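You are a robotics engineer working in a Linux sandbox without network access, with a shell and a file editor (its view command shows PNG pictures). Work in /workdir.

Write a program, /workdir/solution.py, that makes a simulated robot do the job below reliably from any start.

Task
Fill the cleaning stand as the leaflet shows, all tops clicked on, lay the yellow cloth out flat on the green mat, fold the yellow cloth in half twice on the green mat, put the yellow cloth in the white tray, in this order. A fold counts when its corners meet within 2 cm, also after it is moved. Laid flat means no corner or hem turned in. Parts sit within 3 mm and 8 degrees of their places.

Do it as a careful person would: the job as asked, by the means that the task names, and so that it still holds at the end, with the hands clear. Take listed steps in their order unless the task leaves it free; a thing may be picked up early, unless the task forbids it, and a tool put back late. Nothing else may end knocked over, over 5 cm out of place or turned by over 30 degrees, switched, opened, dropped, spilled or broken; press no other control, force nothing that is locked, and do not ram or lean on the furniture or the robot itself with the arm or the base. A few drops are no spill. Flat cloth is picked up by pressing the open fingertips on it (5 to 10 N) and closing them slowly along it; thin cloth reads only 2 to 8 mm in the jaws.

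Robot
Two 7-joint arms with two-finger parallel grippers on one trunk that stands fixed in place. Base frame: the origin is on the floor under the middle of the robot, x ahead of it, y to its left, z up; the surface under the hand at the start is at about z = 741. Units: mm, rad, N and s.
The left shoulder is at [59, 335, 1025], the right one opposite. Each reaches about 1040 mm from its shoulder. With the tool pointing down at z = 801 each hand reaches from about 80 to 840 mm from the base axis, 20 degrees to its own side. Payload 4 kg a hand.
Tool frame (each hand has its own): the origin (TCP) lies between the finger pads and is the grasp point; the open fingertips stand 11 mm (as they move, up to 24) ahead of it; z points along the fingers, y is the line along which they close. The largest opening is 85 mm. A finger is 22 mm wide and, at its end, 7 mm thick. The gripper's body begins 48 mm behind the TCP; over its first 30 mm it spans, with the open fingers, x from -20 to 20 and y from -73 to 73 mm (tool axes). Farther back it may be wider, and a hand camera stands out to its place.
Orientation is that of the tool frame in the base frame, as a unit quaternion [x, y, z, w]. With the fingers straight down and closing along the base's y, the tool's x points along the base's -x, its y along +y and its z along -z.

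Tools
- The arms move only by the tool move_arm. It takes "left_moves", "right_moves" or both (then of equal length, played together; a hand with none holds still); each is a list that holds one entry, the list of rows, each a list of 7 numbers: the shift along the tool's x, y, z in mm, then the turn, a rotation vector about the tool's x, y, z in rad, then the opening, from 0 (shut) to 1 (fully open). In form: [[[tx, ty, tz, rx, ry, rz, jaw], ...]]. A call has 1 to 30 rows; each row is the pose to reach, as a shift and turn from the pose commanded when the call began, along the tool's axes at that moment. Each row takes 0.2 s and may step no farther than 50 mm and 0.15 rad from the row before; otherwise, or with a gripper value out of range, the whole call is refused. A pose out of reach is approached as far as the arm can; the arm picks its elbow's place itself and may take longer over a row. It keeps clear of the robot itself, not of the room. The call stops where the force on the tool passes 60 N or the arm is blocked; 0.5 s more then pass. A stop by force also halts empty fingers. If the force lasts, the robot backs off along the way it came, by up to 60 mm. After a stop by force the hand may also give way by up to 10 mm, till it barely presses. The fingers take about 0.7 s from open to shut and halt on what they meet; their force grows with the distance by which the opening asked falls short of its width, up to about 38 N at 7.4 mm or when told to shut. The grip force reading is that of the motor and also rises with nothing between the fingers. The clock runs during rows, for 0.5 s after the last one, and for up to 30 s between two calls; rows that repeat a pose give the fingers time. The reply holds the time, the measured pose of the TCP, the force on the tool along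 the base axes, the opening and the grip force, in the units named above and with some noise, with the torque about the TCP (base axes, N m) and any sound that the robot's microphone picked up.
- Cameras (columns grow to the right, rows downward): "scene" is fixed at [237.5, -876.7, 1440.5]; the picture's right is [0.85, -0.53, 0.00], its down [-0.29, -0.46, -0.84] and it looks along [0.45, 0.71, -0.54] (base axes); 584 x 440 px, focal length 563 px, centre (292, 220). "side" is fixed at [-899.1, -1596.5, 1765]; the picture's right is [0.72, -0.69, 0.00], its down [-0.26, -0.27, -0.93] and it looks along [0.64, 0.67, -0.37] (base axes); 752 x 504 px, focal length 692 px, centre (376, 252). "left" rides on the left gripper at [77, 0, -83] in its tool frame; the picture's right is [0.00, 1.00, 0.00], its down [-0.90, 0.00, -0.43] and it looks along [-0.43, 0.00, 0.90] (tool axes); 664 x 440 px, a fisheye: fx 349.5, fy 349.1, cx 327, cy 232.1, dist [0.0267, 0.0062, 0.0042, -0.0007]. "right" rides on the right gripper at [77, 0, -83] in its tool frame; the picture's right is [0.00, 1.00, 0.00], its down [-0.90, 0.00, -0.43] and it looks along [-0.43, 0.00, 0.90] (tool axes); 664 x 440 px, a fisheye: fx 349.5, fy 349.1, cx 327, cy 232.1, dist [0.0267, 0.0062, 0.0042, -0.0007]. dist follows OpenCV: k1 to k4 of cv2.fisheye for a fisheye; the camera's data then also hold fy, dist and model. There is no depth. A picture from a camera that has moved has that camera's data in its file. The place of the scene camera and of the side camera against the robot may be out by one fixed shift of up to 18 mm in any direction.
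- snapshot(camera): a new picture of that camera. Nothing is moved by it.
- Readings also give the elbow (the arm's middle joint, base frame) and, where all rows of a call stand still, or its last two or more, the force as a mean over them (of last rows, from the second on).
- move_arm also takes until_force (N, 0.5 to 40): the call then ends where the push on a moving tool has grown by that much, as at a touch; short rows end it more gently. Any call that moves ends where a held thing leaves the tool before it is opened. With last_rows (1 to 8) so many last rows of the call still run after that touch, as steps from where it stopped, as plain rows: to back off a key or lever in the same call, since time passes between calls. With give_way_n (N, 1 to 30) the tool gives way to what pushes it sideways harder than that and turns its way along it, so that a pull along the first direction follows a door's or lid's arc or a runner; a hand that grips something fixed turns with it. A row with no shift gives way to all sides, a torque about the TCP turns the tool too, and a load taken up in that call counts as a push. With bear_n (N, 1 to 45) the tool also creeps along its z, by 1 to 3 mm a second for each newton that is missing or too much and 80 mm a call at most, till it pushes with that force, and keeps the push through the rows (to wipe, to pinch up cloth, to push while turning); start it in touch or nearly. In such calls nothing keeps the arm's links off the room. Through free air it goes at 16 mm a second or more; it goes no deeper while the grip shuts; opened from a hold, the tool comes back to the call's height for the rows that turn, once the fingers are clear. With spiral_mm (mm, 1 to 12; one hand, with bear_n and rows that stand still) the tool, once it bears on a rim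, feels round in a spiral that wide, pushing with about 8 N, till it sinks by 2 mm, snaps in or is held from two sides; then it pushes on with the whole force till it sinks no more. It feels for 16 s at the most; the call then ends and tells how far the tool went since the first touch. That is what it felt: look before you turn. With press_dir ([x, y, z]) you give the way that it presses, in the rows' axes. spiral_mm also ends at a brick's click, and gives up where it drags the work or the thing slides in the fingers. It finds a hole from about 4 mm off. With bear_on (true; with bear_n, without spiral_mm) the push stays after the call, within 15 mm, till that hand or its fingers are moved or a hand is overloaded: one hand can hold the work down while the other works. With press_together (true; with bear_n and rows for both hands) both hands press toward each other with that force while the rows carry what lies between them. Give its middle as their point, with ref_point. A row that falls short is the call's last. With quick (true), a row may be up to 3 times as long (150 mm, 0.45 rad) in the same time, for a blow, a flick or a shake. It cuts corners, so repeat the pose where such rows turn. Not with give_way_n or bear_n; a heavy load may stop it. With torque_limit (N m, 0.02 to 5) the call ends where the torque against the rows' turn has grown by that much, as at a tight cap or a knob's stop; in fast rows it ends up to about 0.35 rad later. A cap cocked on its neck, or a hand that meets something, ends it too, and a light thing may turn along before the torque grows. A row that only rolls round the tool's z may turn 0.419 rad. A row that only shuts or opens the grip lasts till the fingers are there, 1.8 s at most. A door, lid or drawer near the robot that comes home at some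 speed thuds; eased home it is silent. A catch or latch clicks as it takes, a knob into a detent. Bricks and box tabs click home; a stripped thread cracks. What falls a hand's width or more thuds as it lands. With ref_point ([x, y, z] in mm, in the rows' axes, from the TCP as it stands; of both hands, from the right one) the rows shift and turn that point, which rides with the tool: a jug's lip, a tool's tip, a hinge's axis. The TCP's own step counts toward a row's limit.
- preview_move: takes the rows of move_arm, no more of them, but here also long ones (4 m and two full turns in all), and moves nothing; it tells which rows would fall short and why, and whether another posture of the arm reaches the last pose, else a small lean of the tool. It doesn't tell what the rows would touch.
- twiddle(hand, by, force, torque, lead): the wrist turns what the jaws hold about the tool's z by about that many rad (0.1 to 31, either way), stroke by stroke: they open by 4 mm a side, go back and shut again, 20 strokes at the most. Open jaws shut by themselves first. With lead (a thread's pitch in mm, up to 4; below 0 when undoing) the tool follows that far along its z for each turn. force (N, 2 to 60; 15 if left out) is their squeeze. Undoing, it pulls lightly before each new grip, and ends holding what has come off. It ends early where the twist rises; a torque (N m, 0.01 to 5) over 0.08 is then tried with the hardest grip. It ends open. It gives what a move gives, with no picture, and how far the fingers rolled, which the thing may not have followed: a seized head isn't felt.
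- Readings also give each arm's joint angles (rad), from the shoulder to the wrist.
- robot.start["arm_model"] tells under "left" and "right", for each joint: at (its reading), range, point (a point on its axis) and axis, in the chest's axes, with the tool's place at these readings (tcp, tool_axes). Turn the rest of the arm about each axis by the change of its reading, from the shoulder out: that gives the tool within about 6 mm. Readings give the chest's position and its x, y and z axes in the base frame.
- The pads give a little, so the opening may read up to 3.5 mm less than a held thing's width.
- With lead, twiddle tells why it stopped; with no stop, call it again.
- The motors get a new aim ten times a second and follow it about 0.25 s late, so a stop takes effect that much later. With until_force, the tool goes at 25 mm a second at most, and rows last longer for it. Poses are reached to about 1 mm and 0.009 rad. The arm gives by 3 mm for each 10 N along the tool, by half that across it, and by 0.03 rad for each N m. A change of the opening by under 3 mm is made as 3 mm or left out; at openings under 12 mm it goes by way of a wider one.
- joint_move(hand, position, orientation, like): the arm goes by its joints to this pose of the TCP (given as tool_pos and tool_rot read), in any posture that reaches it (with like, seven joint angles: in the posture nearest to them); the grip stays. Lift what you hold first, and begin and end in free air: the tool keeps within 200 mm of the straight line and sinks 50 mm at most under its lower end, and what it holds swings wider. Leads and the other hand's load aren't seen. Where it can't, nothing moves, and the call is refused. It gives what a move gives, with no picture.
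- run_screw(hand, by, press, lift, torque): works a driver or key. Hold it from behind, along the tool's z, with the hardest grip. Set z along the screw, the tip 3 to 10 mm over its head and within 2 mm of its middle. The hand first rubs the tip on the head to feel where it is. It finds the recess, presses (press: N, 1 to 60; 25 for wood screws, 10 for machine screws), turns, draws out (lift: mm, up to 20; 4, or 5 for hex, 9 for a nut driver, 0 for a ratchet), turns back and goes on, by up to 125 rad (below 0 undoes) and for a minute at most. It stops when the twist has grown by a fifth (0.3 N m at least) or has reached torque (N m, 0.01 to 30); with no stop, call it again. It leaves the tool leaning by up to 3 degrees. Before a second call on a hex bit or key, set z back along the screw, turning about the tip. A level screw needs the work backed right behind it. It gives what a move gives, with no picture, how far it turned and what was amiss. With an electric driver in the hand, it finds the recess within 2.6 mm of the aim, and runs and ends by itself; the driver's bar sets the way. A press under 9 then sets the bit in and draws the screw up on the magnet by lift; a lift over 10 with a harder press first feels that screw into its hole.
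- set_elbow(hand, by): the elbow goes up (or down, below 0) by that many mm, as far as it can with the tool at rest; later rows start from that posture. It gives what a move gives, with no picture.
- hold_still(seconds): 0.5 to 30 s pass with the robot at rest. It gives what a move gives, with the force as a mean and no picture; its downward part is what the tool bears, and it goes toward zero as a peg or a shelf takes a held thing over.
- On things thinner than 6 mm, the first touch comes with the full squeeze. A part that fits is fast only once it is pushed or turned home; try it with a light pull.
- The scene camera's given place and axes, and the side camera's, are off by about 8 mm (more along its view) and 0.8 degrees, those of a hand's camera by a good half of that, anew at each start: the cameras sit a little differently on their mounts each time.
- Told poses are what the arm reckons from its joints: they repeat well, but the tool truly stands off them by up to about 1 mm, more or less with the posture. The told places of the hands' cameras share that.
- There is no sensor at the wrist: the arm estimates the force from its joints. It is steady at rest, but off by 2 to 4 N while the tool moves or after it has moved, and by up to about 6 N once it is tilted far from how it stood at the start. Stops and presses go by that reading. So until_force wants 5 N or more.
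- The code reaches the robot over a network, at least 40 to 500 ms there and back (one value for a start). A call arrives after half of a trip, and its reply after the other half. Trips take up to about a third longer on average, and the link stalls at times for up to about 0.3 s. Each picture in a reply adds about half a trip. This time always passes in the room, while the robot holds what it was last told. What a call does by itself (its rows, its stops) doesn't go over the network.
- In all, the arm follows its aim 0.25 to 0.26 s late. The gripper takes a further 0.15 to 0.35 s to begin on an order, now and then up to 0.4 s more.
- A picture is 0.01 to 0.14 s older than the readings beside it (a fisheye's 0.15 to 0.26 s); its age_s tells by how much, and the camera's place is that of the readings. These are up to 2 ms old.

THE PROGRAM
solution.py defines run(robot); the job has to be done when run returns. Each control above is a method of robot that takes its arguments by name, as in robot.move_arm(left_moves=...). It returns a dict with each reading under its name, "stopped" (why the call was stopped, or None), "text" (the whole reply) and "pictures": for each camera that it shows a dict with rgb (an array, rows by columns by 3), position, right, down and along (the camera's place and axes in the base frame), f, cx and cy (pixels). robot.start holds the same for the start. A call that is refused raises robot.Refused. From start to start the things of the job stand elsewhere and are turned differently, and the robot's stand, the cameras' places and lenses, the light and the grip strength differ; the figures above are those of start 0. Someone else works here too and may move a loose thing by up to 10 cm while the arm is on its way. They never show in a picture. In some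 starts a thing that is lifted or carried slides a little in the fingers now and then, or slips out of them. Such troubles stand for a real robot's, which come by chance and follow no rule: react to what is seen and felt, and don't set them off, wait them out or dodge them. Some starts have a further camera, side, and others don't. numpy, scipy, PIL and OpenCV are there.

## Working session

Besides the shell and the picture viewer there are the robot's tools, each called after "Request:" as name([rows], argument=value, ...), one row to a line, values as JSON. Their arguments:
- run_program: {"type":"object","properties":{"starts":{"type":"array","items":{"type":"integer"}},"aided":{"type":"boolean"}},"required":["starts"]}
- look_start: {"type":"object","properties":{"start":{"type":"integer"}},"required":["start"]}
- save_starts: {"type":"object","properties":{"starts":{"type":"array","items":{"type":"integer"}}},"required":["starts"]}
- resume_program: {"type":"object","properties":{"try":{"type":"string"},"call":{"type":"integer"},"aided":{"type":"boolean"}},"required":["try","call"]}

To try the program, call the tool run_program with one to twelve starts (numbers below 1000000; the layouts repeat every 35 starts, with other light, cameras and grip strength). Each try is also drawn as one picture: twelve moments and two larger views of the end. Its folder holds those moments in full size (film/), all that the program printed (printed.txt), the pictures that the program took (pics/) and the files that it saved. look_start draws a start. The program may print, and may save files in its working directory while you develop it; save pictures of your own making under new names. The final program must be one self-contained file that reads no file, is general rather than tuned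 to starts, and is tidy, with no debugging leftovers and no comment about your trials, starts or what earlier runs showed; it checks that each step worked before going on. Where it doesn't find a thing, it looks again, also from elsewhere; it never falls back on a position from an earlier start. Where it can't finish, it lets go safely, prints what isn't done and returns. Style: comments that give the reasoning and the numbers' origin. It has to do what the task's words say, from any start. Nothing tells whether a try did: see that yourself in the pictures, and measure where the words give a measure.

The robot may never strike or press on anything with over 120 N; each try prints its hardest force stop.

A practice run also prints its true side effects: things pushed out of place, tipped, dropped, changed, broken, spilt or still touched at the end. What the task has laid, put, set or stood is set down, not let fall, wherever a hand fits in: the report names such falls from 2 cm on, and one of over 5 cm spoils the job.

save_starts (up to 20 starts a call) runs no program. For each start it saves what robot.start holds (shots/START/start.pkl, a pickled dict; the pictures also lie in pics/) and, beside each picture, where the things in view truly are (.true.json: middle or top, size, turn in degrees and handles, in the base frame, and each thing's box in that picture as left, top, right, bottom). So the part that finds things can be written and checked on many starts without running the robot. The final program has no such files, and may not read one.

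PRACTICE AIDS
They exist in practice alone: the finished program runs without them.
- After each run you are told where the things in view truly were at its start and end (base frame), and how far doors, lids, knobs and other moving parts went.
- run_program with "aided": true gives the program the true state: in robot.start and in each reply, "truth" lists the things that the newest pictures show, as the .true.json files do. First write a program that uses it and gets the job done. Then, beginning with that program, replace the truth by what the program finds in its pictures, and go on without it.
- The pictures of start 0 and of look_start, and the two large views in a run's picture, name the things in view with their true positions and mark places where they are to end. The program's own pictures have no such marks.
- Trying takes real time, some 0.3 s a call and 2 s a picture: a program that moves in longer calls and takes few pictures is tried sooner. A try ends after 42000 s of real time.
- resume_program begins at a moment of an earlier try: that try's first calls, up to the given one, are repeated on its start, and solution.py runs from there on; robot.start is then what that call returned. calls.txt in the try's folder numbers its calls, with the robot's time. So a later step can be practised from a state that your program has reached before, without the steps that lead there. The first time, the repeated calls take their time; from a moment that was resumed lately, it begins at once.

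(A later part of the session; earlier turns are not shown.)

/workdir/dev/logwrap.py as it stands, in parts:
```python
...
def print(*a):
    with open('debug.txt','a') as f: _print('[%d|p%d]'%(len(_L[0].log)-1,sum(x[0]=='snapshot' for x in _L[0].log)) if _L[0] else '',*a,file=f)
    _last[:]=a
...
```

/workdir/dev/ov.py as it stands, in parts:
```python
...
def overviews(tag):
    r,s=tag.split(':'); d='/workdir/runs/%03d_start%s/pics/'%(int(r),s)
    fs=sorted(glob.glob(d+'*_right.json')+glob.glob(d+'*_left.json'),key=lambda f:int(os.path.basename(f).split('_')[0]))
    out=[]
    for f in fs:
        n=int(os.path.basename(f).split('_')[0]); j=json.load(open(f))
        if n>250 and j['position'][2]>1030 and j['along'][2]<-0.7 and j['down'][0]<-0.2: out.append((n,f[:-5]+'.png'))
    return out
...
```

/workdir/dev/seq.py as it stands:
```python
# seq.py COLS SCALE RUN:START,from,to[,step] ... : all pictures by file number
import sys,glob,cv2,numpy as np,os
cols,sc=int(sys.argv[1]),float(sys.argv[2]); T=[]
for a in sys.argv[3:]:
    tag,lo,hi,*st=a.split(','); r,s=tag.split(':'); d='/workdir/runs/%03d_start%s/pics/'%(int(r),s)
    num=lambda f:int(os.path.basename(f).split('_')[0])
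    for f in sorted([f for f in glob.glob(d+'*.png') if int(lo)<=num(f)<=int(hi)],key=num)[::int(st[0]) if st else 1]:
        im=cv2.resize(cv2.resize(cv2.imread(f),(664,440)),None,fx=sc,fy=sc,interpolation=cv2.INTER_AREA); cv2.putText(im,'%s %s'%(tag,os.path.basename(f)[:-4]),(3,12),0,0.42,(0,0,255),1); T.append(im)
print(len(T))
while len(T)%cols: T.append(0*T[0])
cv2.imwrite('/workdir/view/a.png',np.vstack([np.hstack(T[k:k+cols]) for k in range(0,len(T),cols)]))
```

View /workdir/view/a.png

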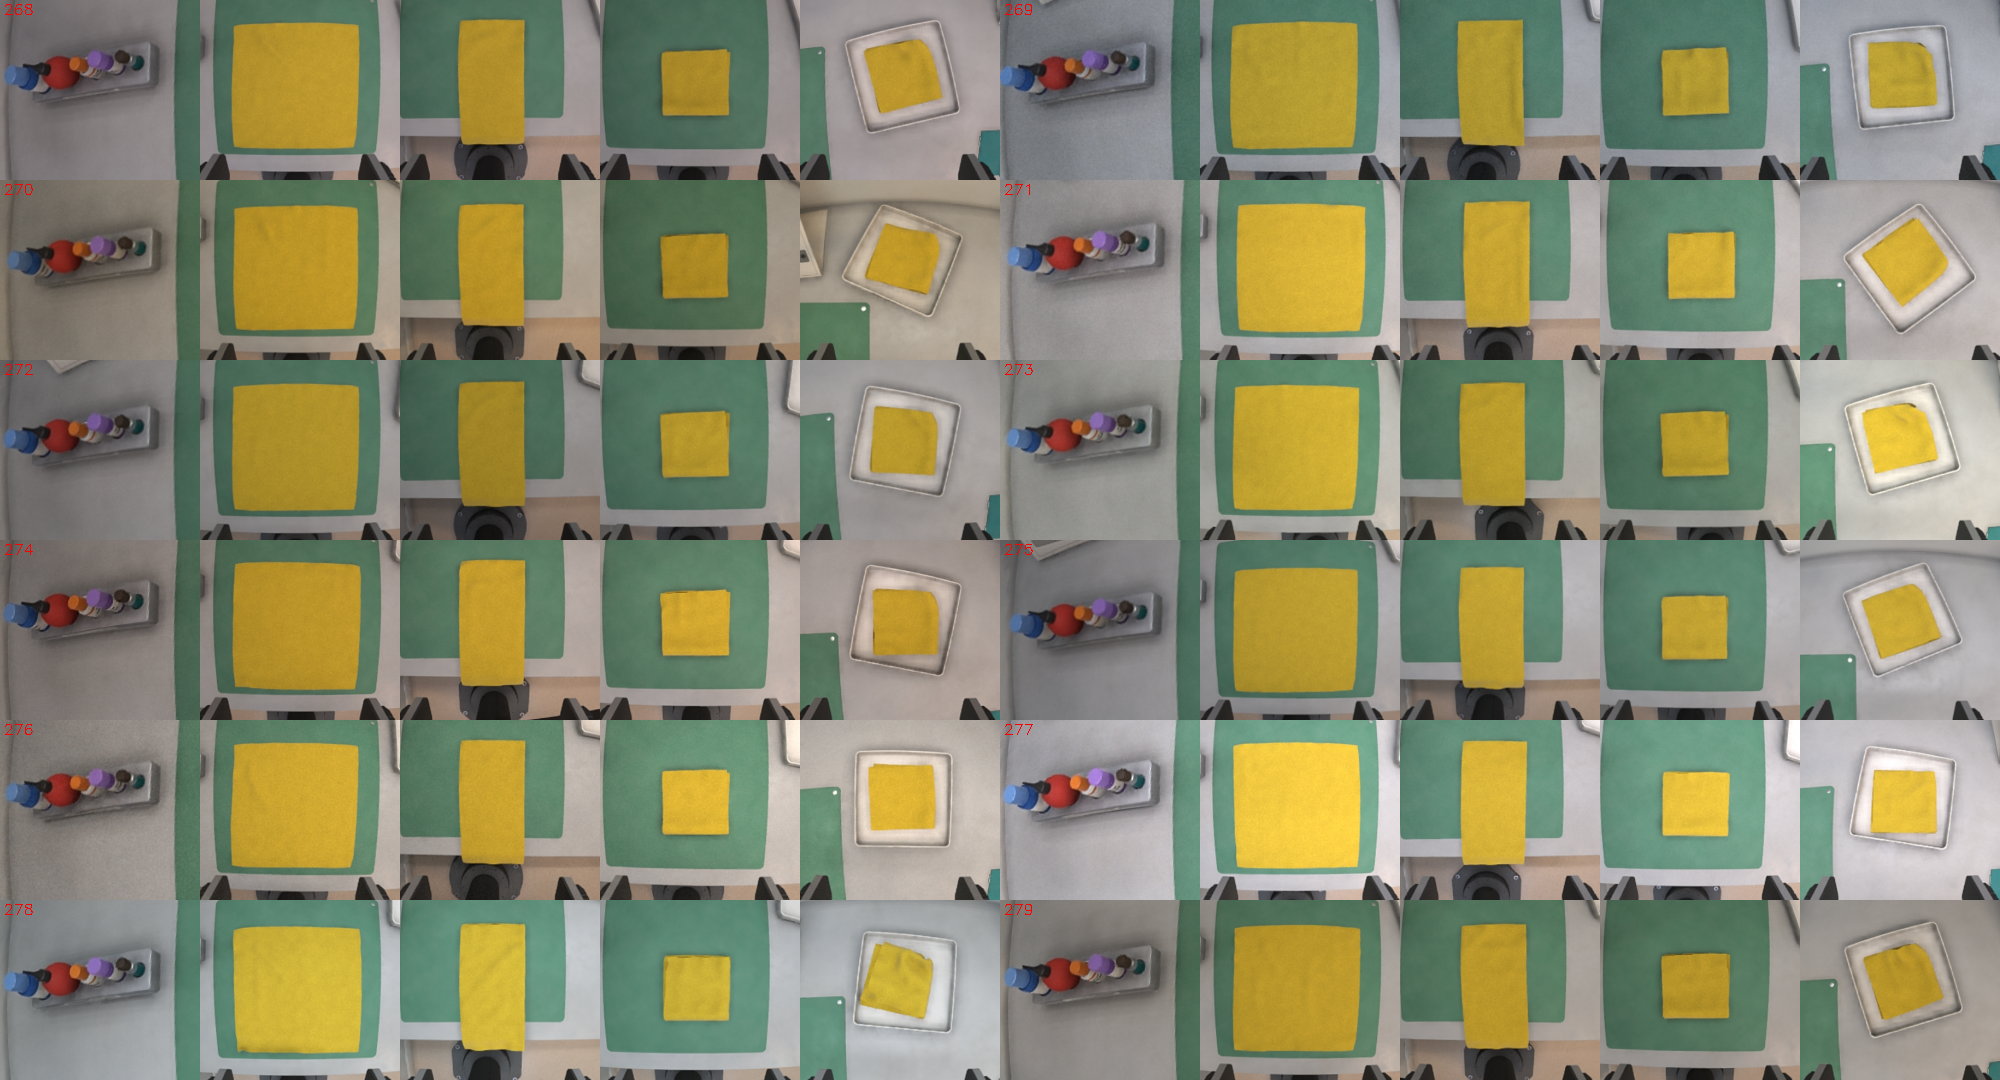

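```bash
cd /workdir && ls runs | tail -15; for s in 269 273 277 278; do d=$(ls -d runs/*94*$s* runs/*94*/*$s* 2>/dev/null | head -1); echo "== $s $d"; cat $d/printed.txt | tail -20; grep -i -c thud $d/calls.txt; done; cat dev/ov.py | head -40; python3 dev/ov.py 10 0.3 94:278,380
```

```text
093_start265
093_start266
093_start267
094_start268
094_start269
094_start270
094_start271
094_start272
094_start273
094_start274
094_start275
094_start276
094_start277
094_start278
094_start279
== 269 runs/094_start269
Done.
0
== 273 runs/094_start273
Done.
0
== 277 runs/094_start277
Done.
0
== 278 runs/094_start278
Done.
0
# ov.py COLS SCALE RUN:START[,from,to] ... : the overview pictures of the cloth stage of an unaided run (no log needed)
import sys,glob,json,cv2,numpy as np,os
def overviews(tag):
    r,s=tag.split(':'); d='/workdir/runs/%03d_start%s/pics/'%(int(r),s)
    fs=sorted(glob.glob(d+'*_right.json')+glob.glob(d+'*_left.json'),key=lambda f:int(os.path.basename(f).split('_')[0]))
    out=[]
    for f in fs:
        n=int(os.path.basename(f).split('_')[0]); j=json.load(open(f))
        if n>250 and j['position'][2]>1030 and j['along'][2]<-0.7 and j['down'][0]<-0.2: out.append((n,f[:-5]+'.png'))
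    return out
if __name__=='__main__':
    cols,sc=int(sys.argv[1]),float(sys.argv[2]); T=[]
    for a in sys.argv[3:]:
        tag,*rg=a.split(','); lo,hi=(list(map(int,rg))+[99999])[:2] if rg else (0,99999)
        for n,f in overviews(tag):
            if lo<=n<=hi:
                im=cv2.resize(cv2.imread(f),None,fx=sc,fy=sc,interpolation=cv2.INTER_AREA); cv2.putText(im,'%s %d%s'%(tag,n,f[-9]),(3,12),0,0.42,(0,0,255),1); T.append(im)
    print(len(T))
    while len(T)%cols: T.append(0*T[0])
    cv2.imwrite('/workdir/view/a.png',np.vstack([np.hstack(T[k:k+cols]) for k in range(0,len(T),cols)]))
79
```

View /workdir/view/a.png

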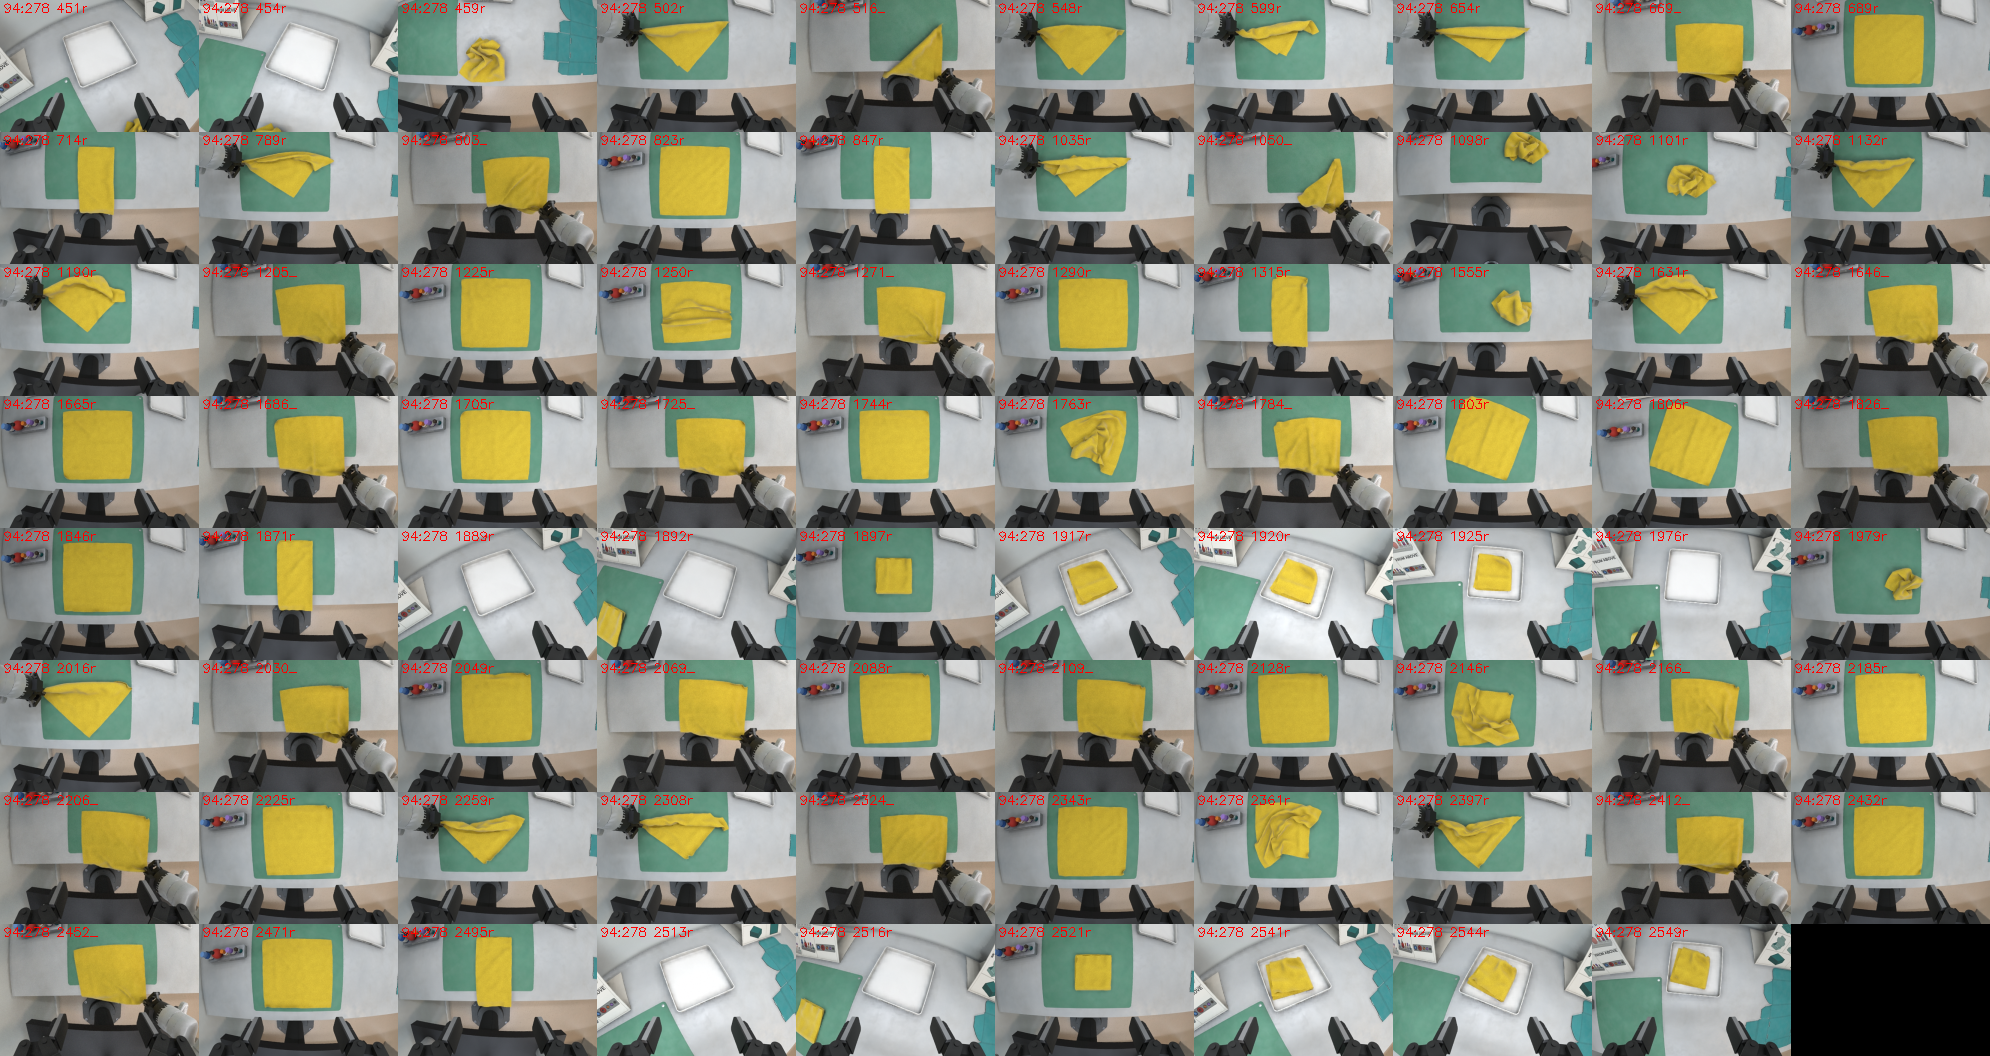

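```bash
cd /workdir && python3 dev/ov.py 10 0.3 94:269,380 94:273,380 94:274,380 94:277,380; for s in $(seq 268 279); do d=runs/094_start$s; echo "$s calls $(wc -l < $d/calls.txt) first overview $(python3 -c "
import sys; sys.path.insert(0,'dev')
from ov import overviews
print([n for n,f in overviews('94:$s')][:6])")"; done; ls runs/094_start277; tail -3 runs/094_start277/calls.txt
```

```text
61
268 calls 543 first overview [381, 385, 390, 426, 482, 498]
269 calls 761 first overview [382, 385, 391, 429, 483, 499]
270 calls 534 first overview [377, 380, 386, 420, 474, 490]
271 calls 578 first overview [425, 429, 434, 474, 489, 509]
272 calls 516 first overview [352, 355, 360, 392, 446, 462]
273 calls 639 first overview [256, 269, 476, 479, 484, 518]
274 calls 570 first overview [353, 356, 361, 402, 458, 473]
275 calls 579 first overview [355, 358, 363, 401, 453, 511]
276 calls 533 first overview [367, 370, 376, 408, 460, 476]
277 calls 667 first overview [336, 349, 479, 482, 488, 566]
278 calls 2469 first overview [266, 279, 451, 454, 459, 502]
279 calls 538 first overview [375, 378, 383, 416, 471, 485]
calls.txt
film
film.png
pics
printed.txt
solution.py
665 1627.5 s move_arm
666 1630.8 s joint_move
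667 1631.7 s move_arm
```

View /workdir/view/a.png

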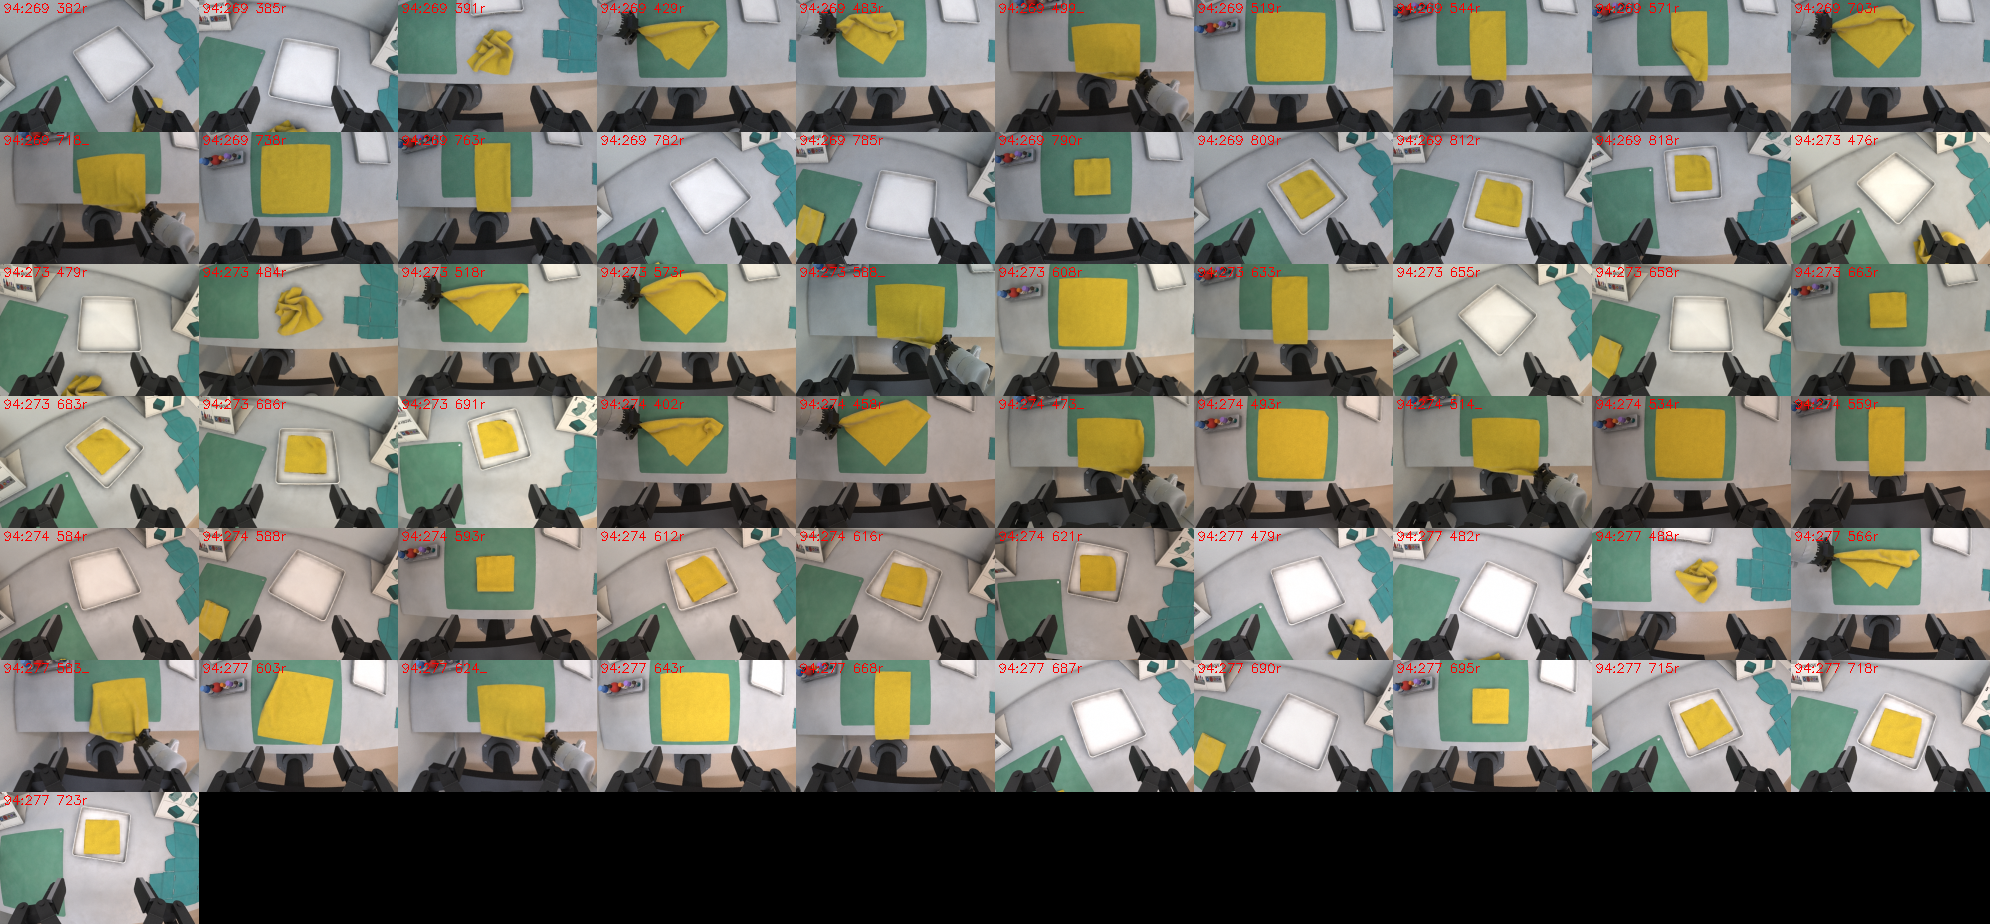

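```bash
cd /workdir && python3 dev/seq.py 12 0.25 94:273,0,476 && cp view/a.png view/s273.png; python3 dev/seq.py 12 0.25 94:277,0,479 && cp view/a.png view/s277.png; python3 dev/seq.py 12 0.25 94:278,0,451 && cp view/a.png view/s278.png; python3 dev/seq.py 12 0.25 94:271,0,425 && cp view/a.png view/s271.png
```

```text
89
91
81
79
```

View /workdir/view/s273.png

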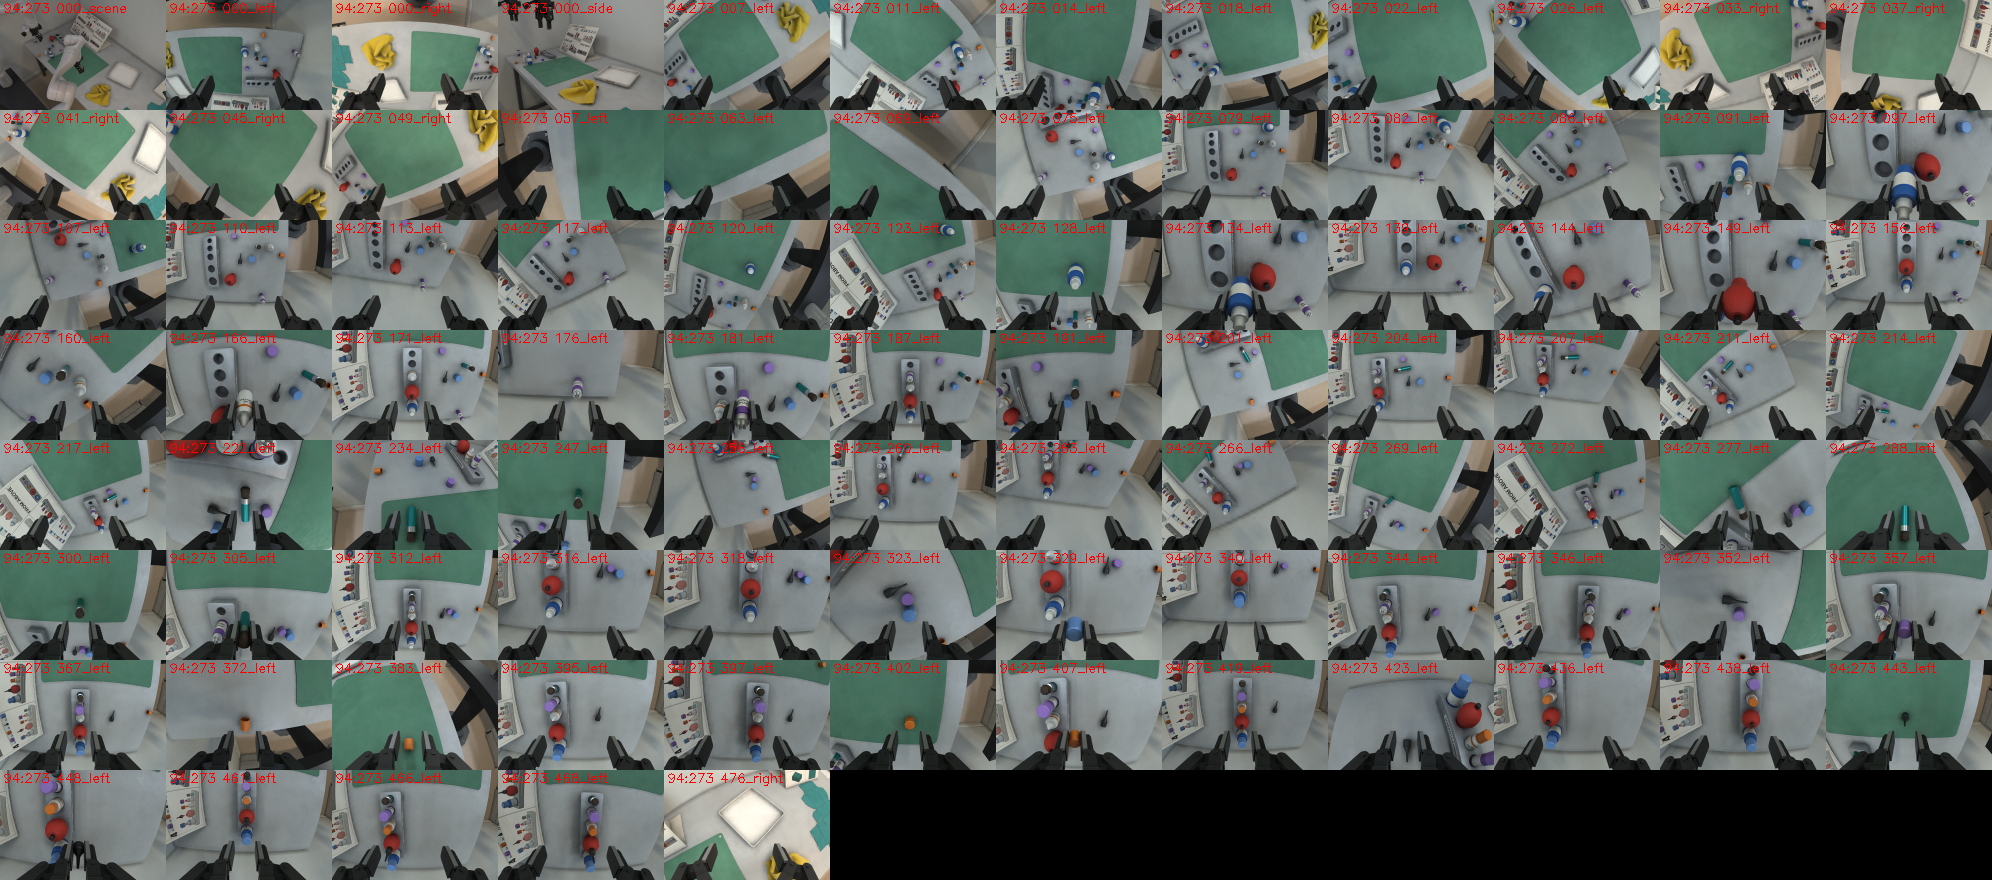

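View /workdir/view/s277.png

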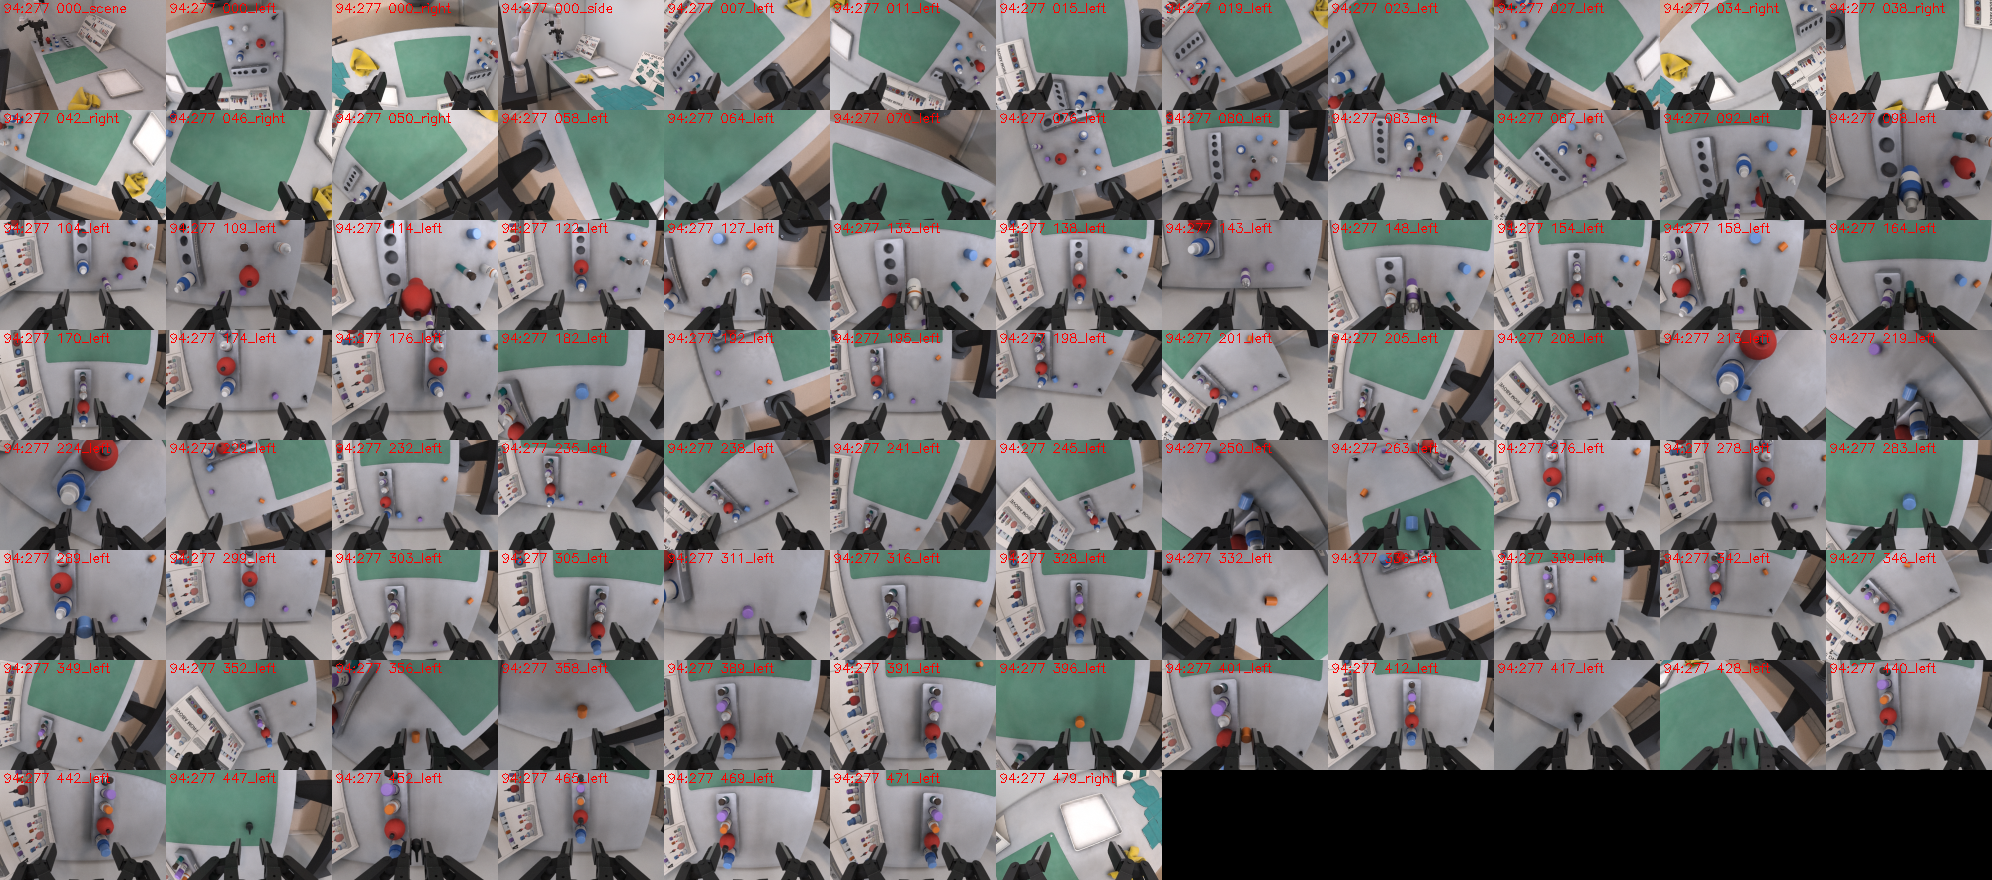

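View /workdir/view/s278.png

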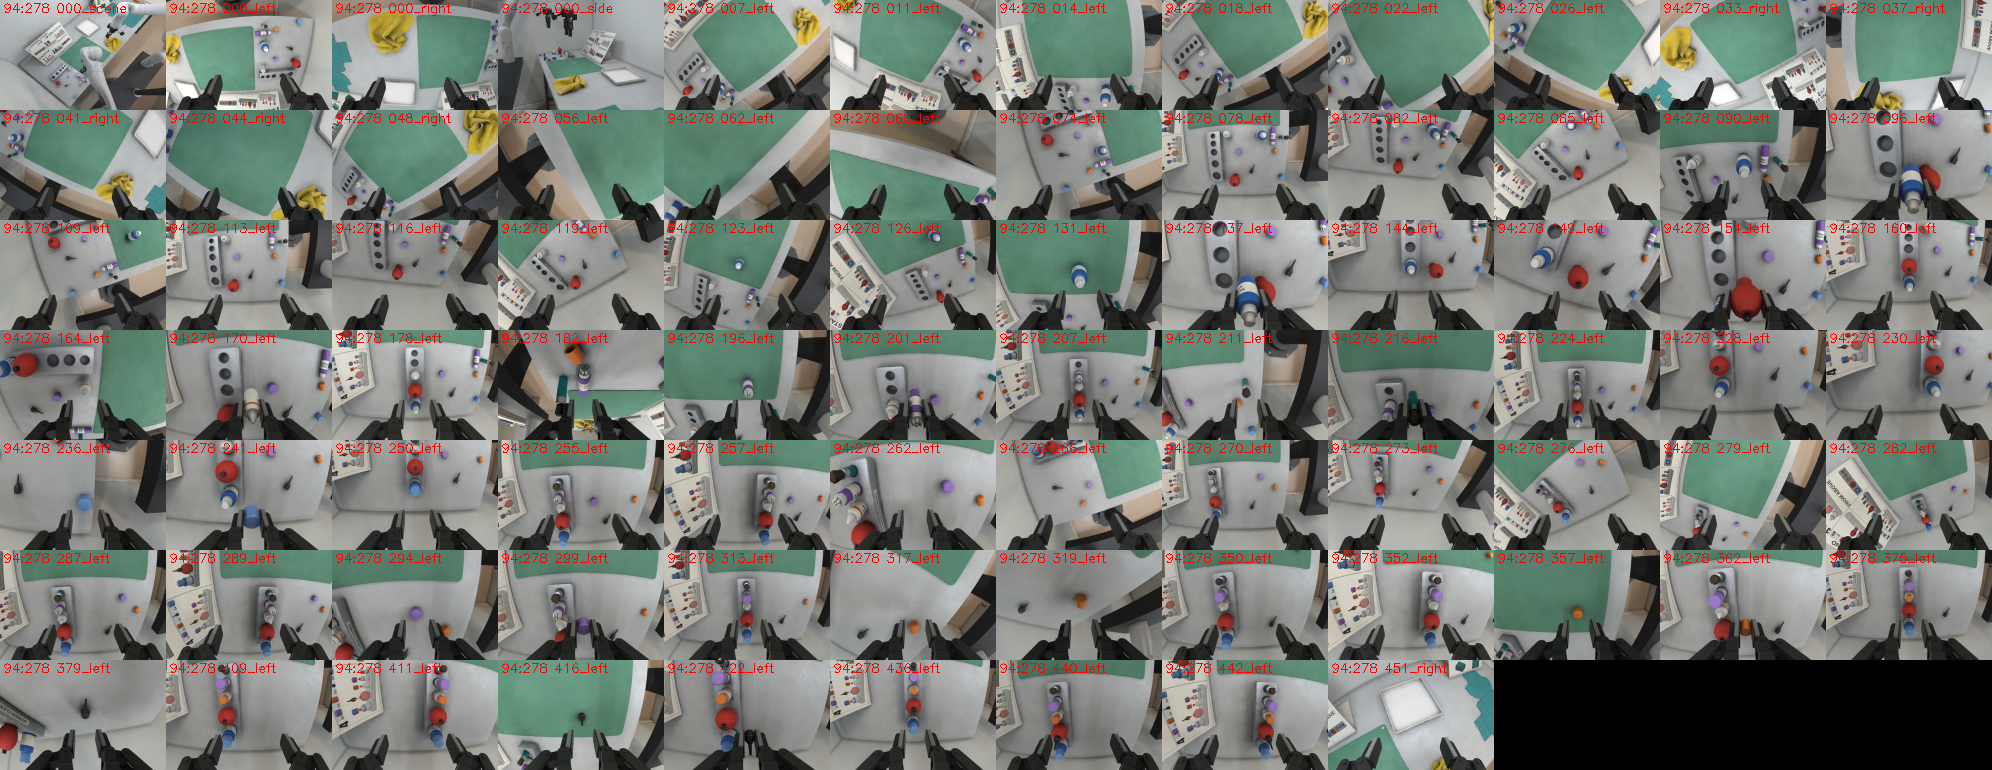

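View /workdir/view/s271.png

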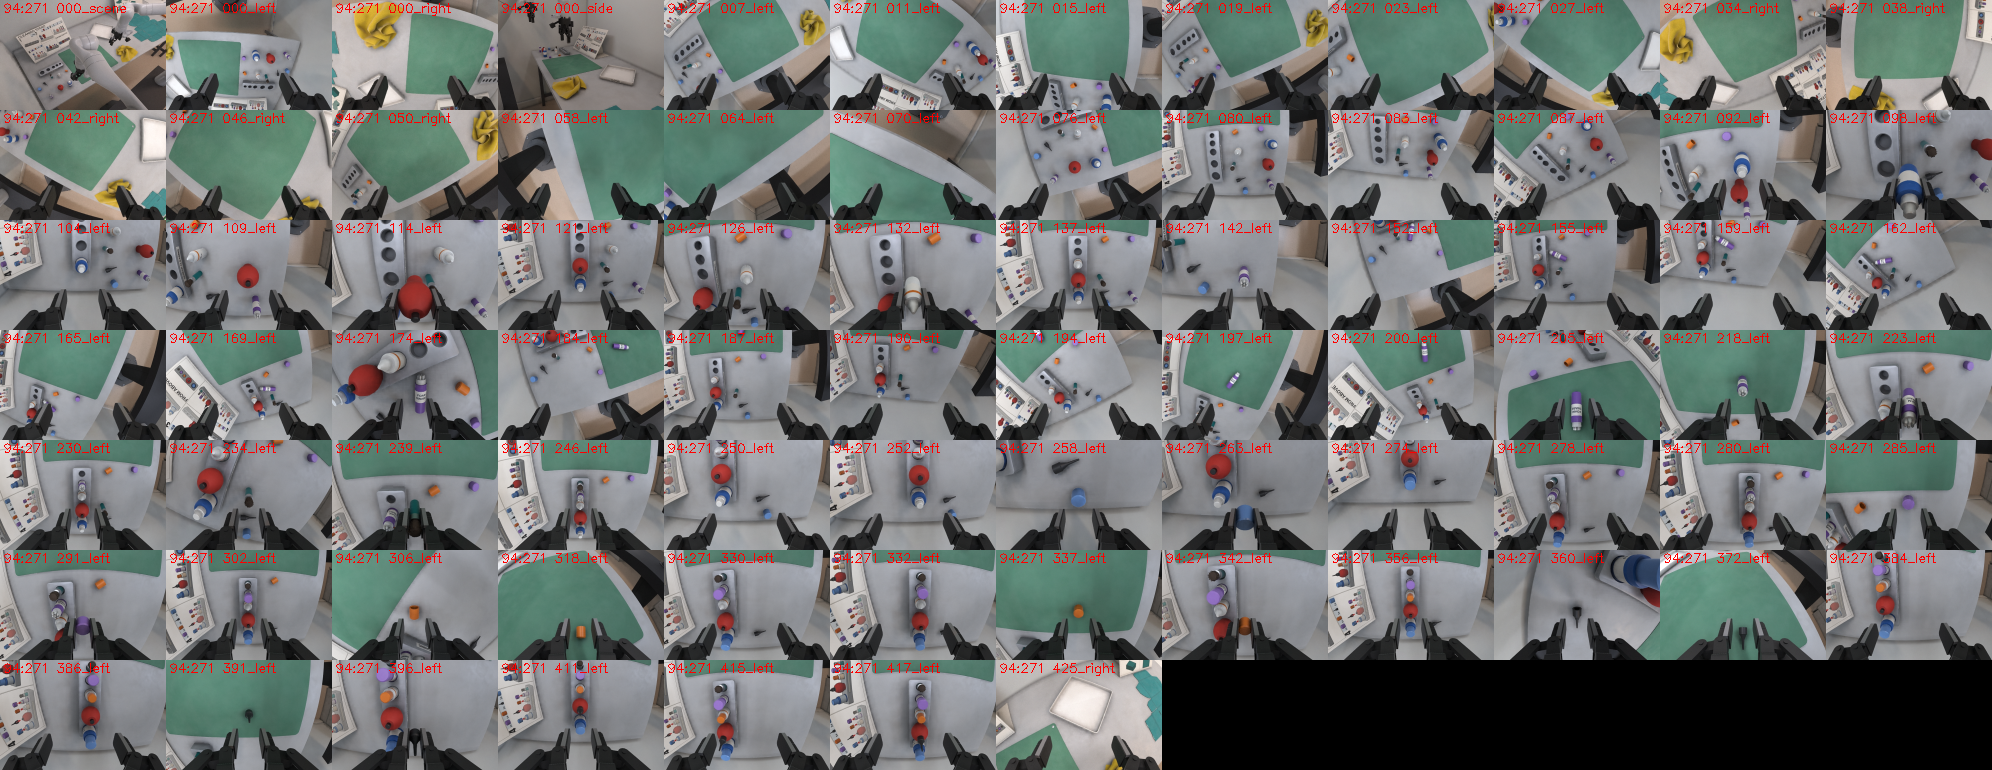

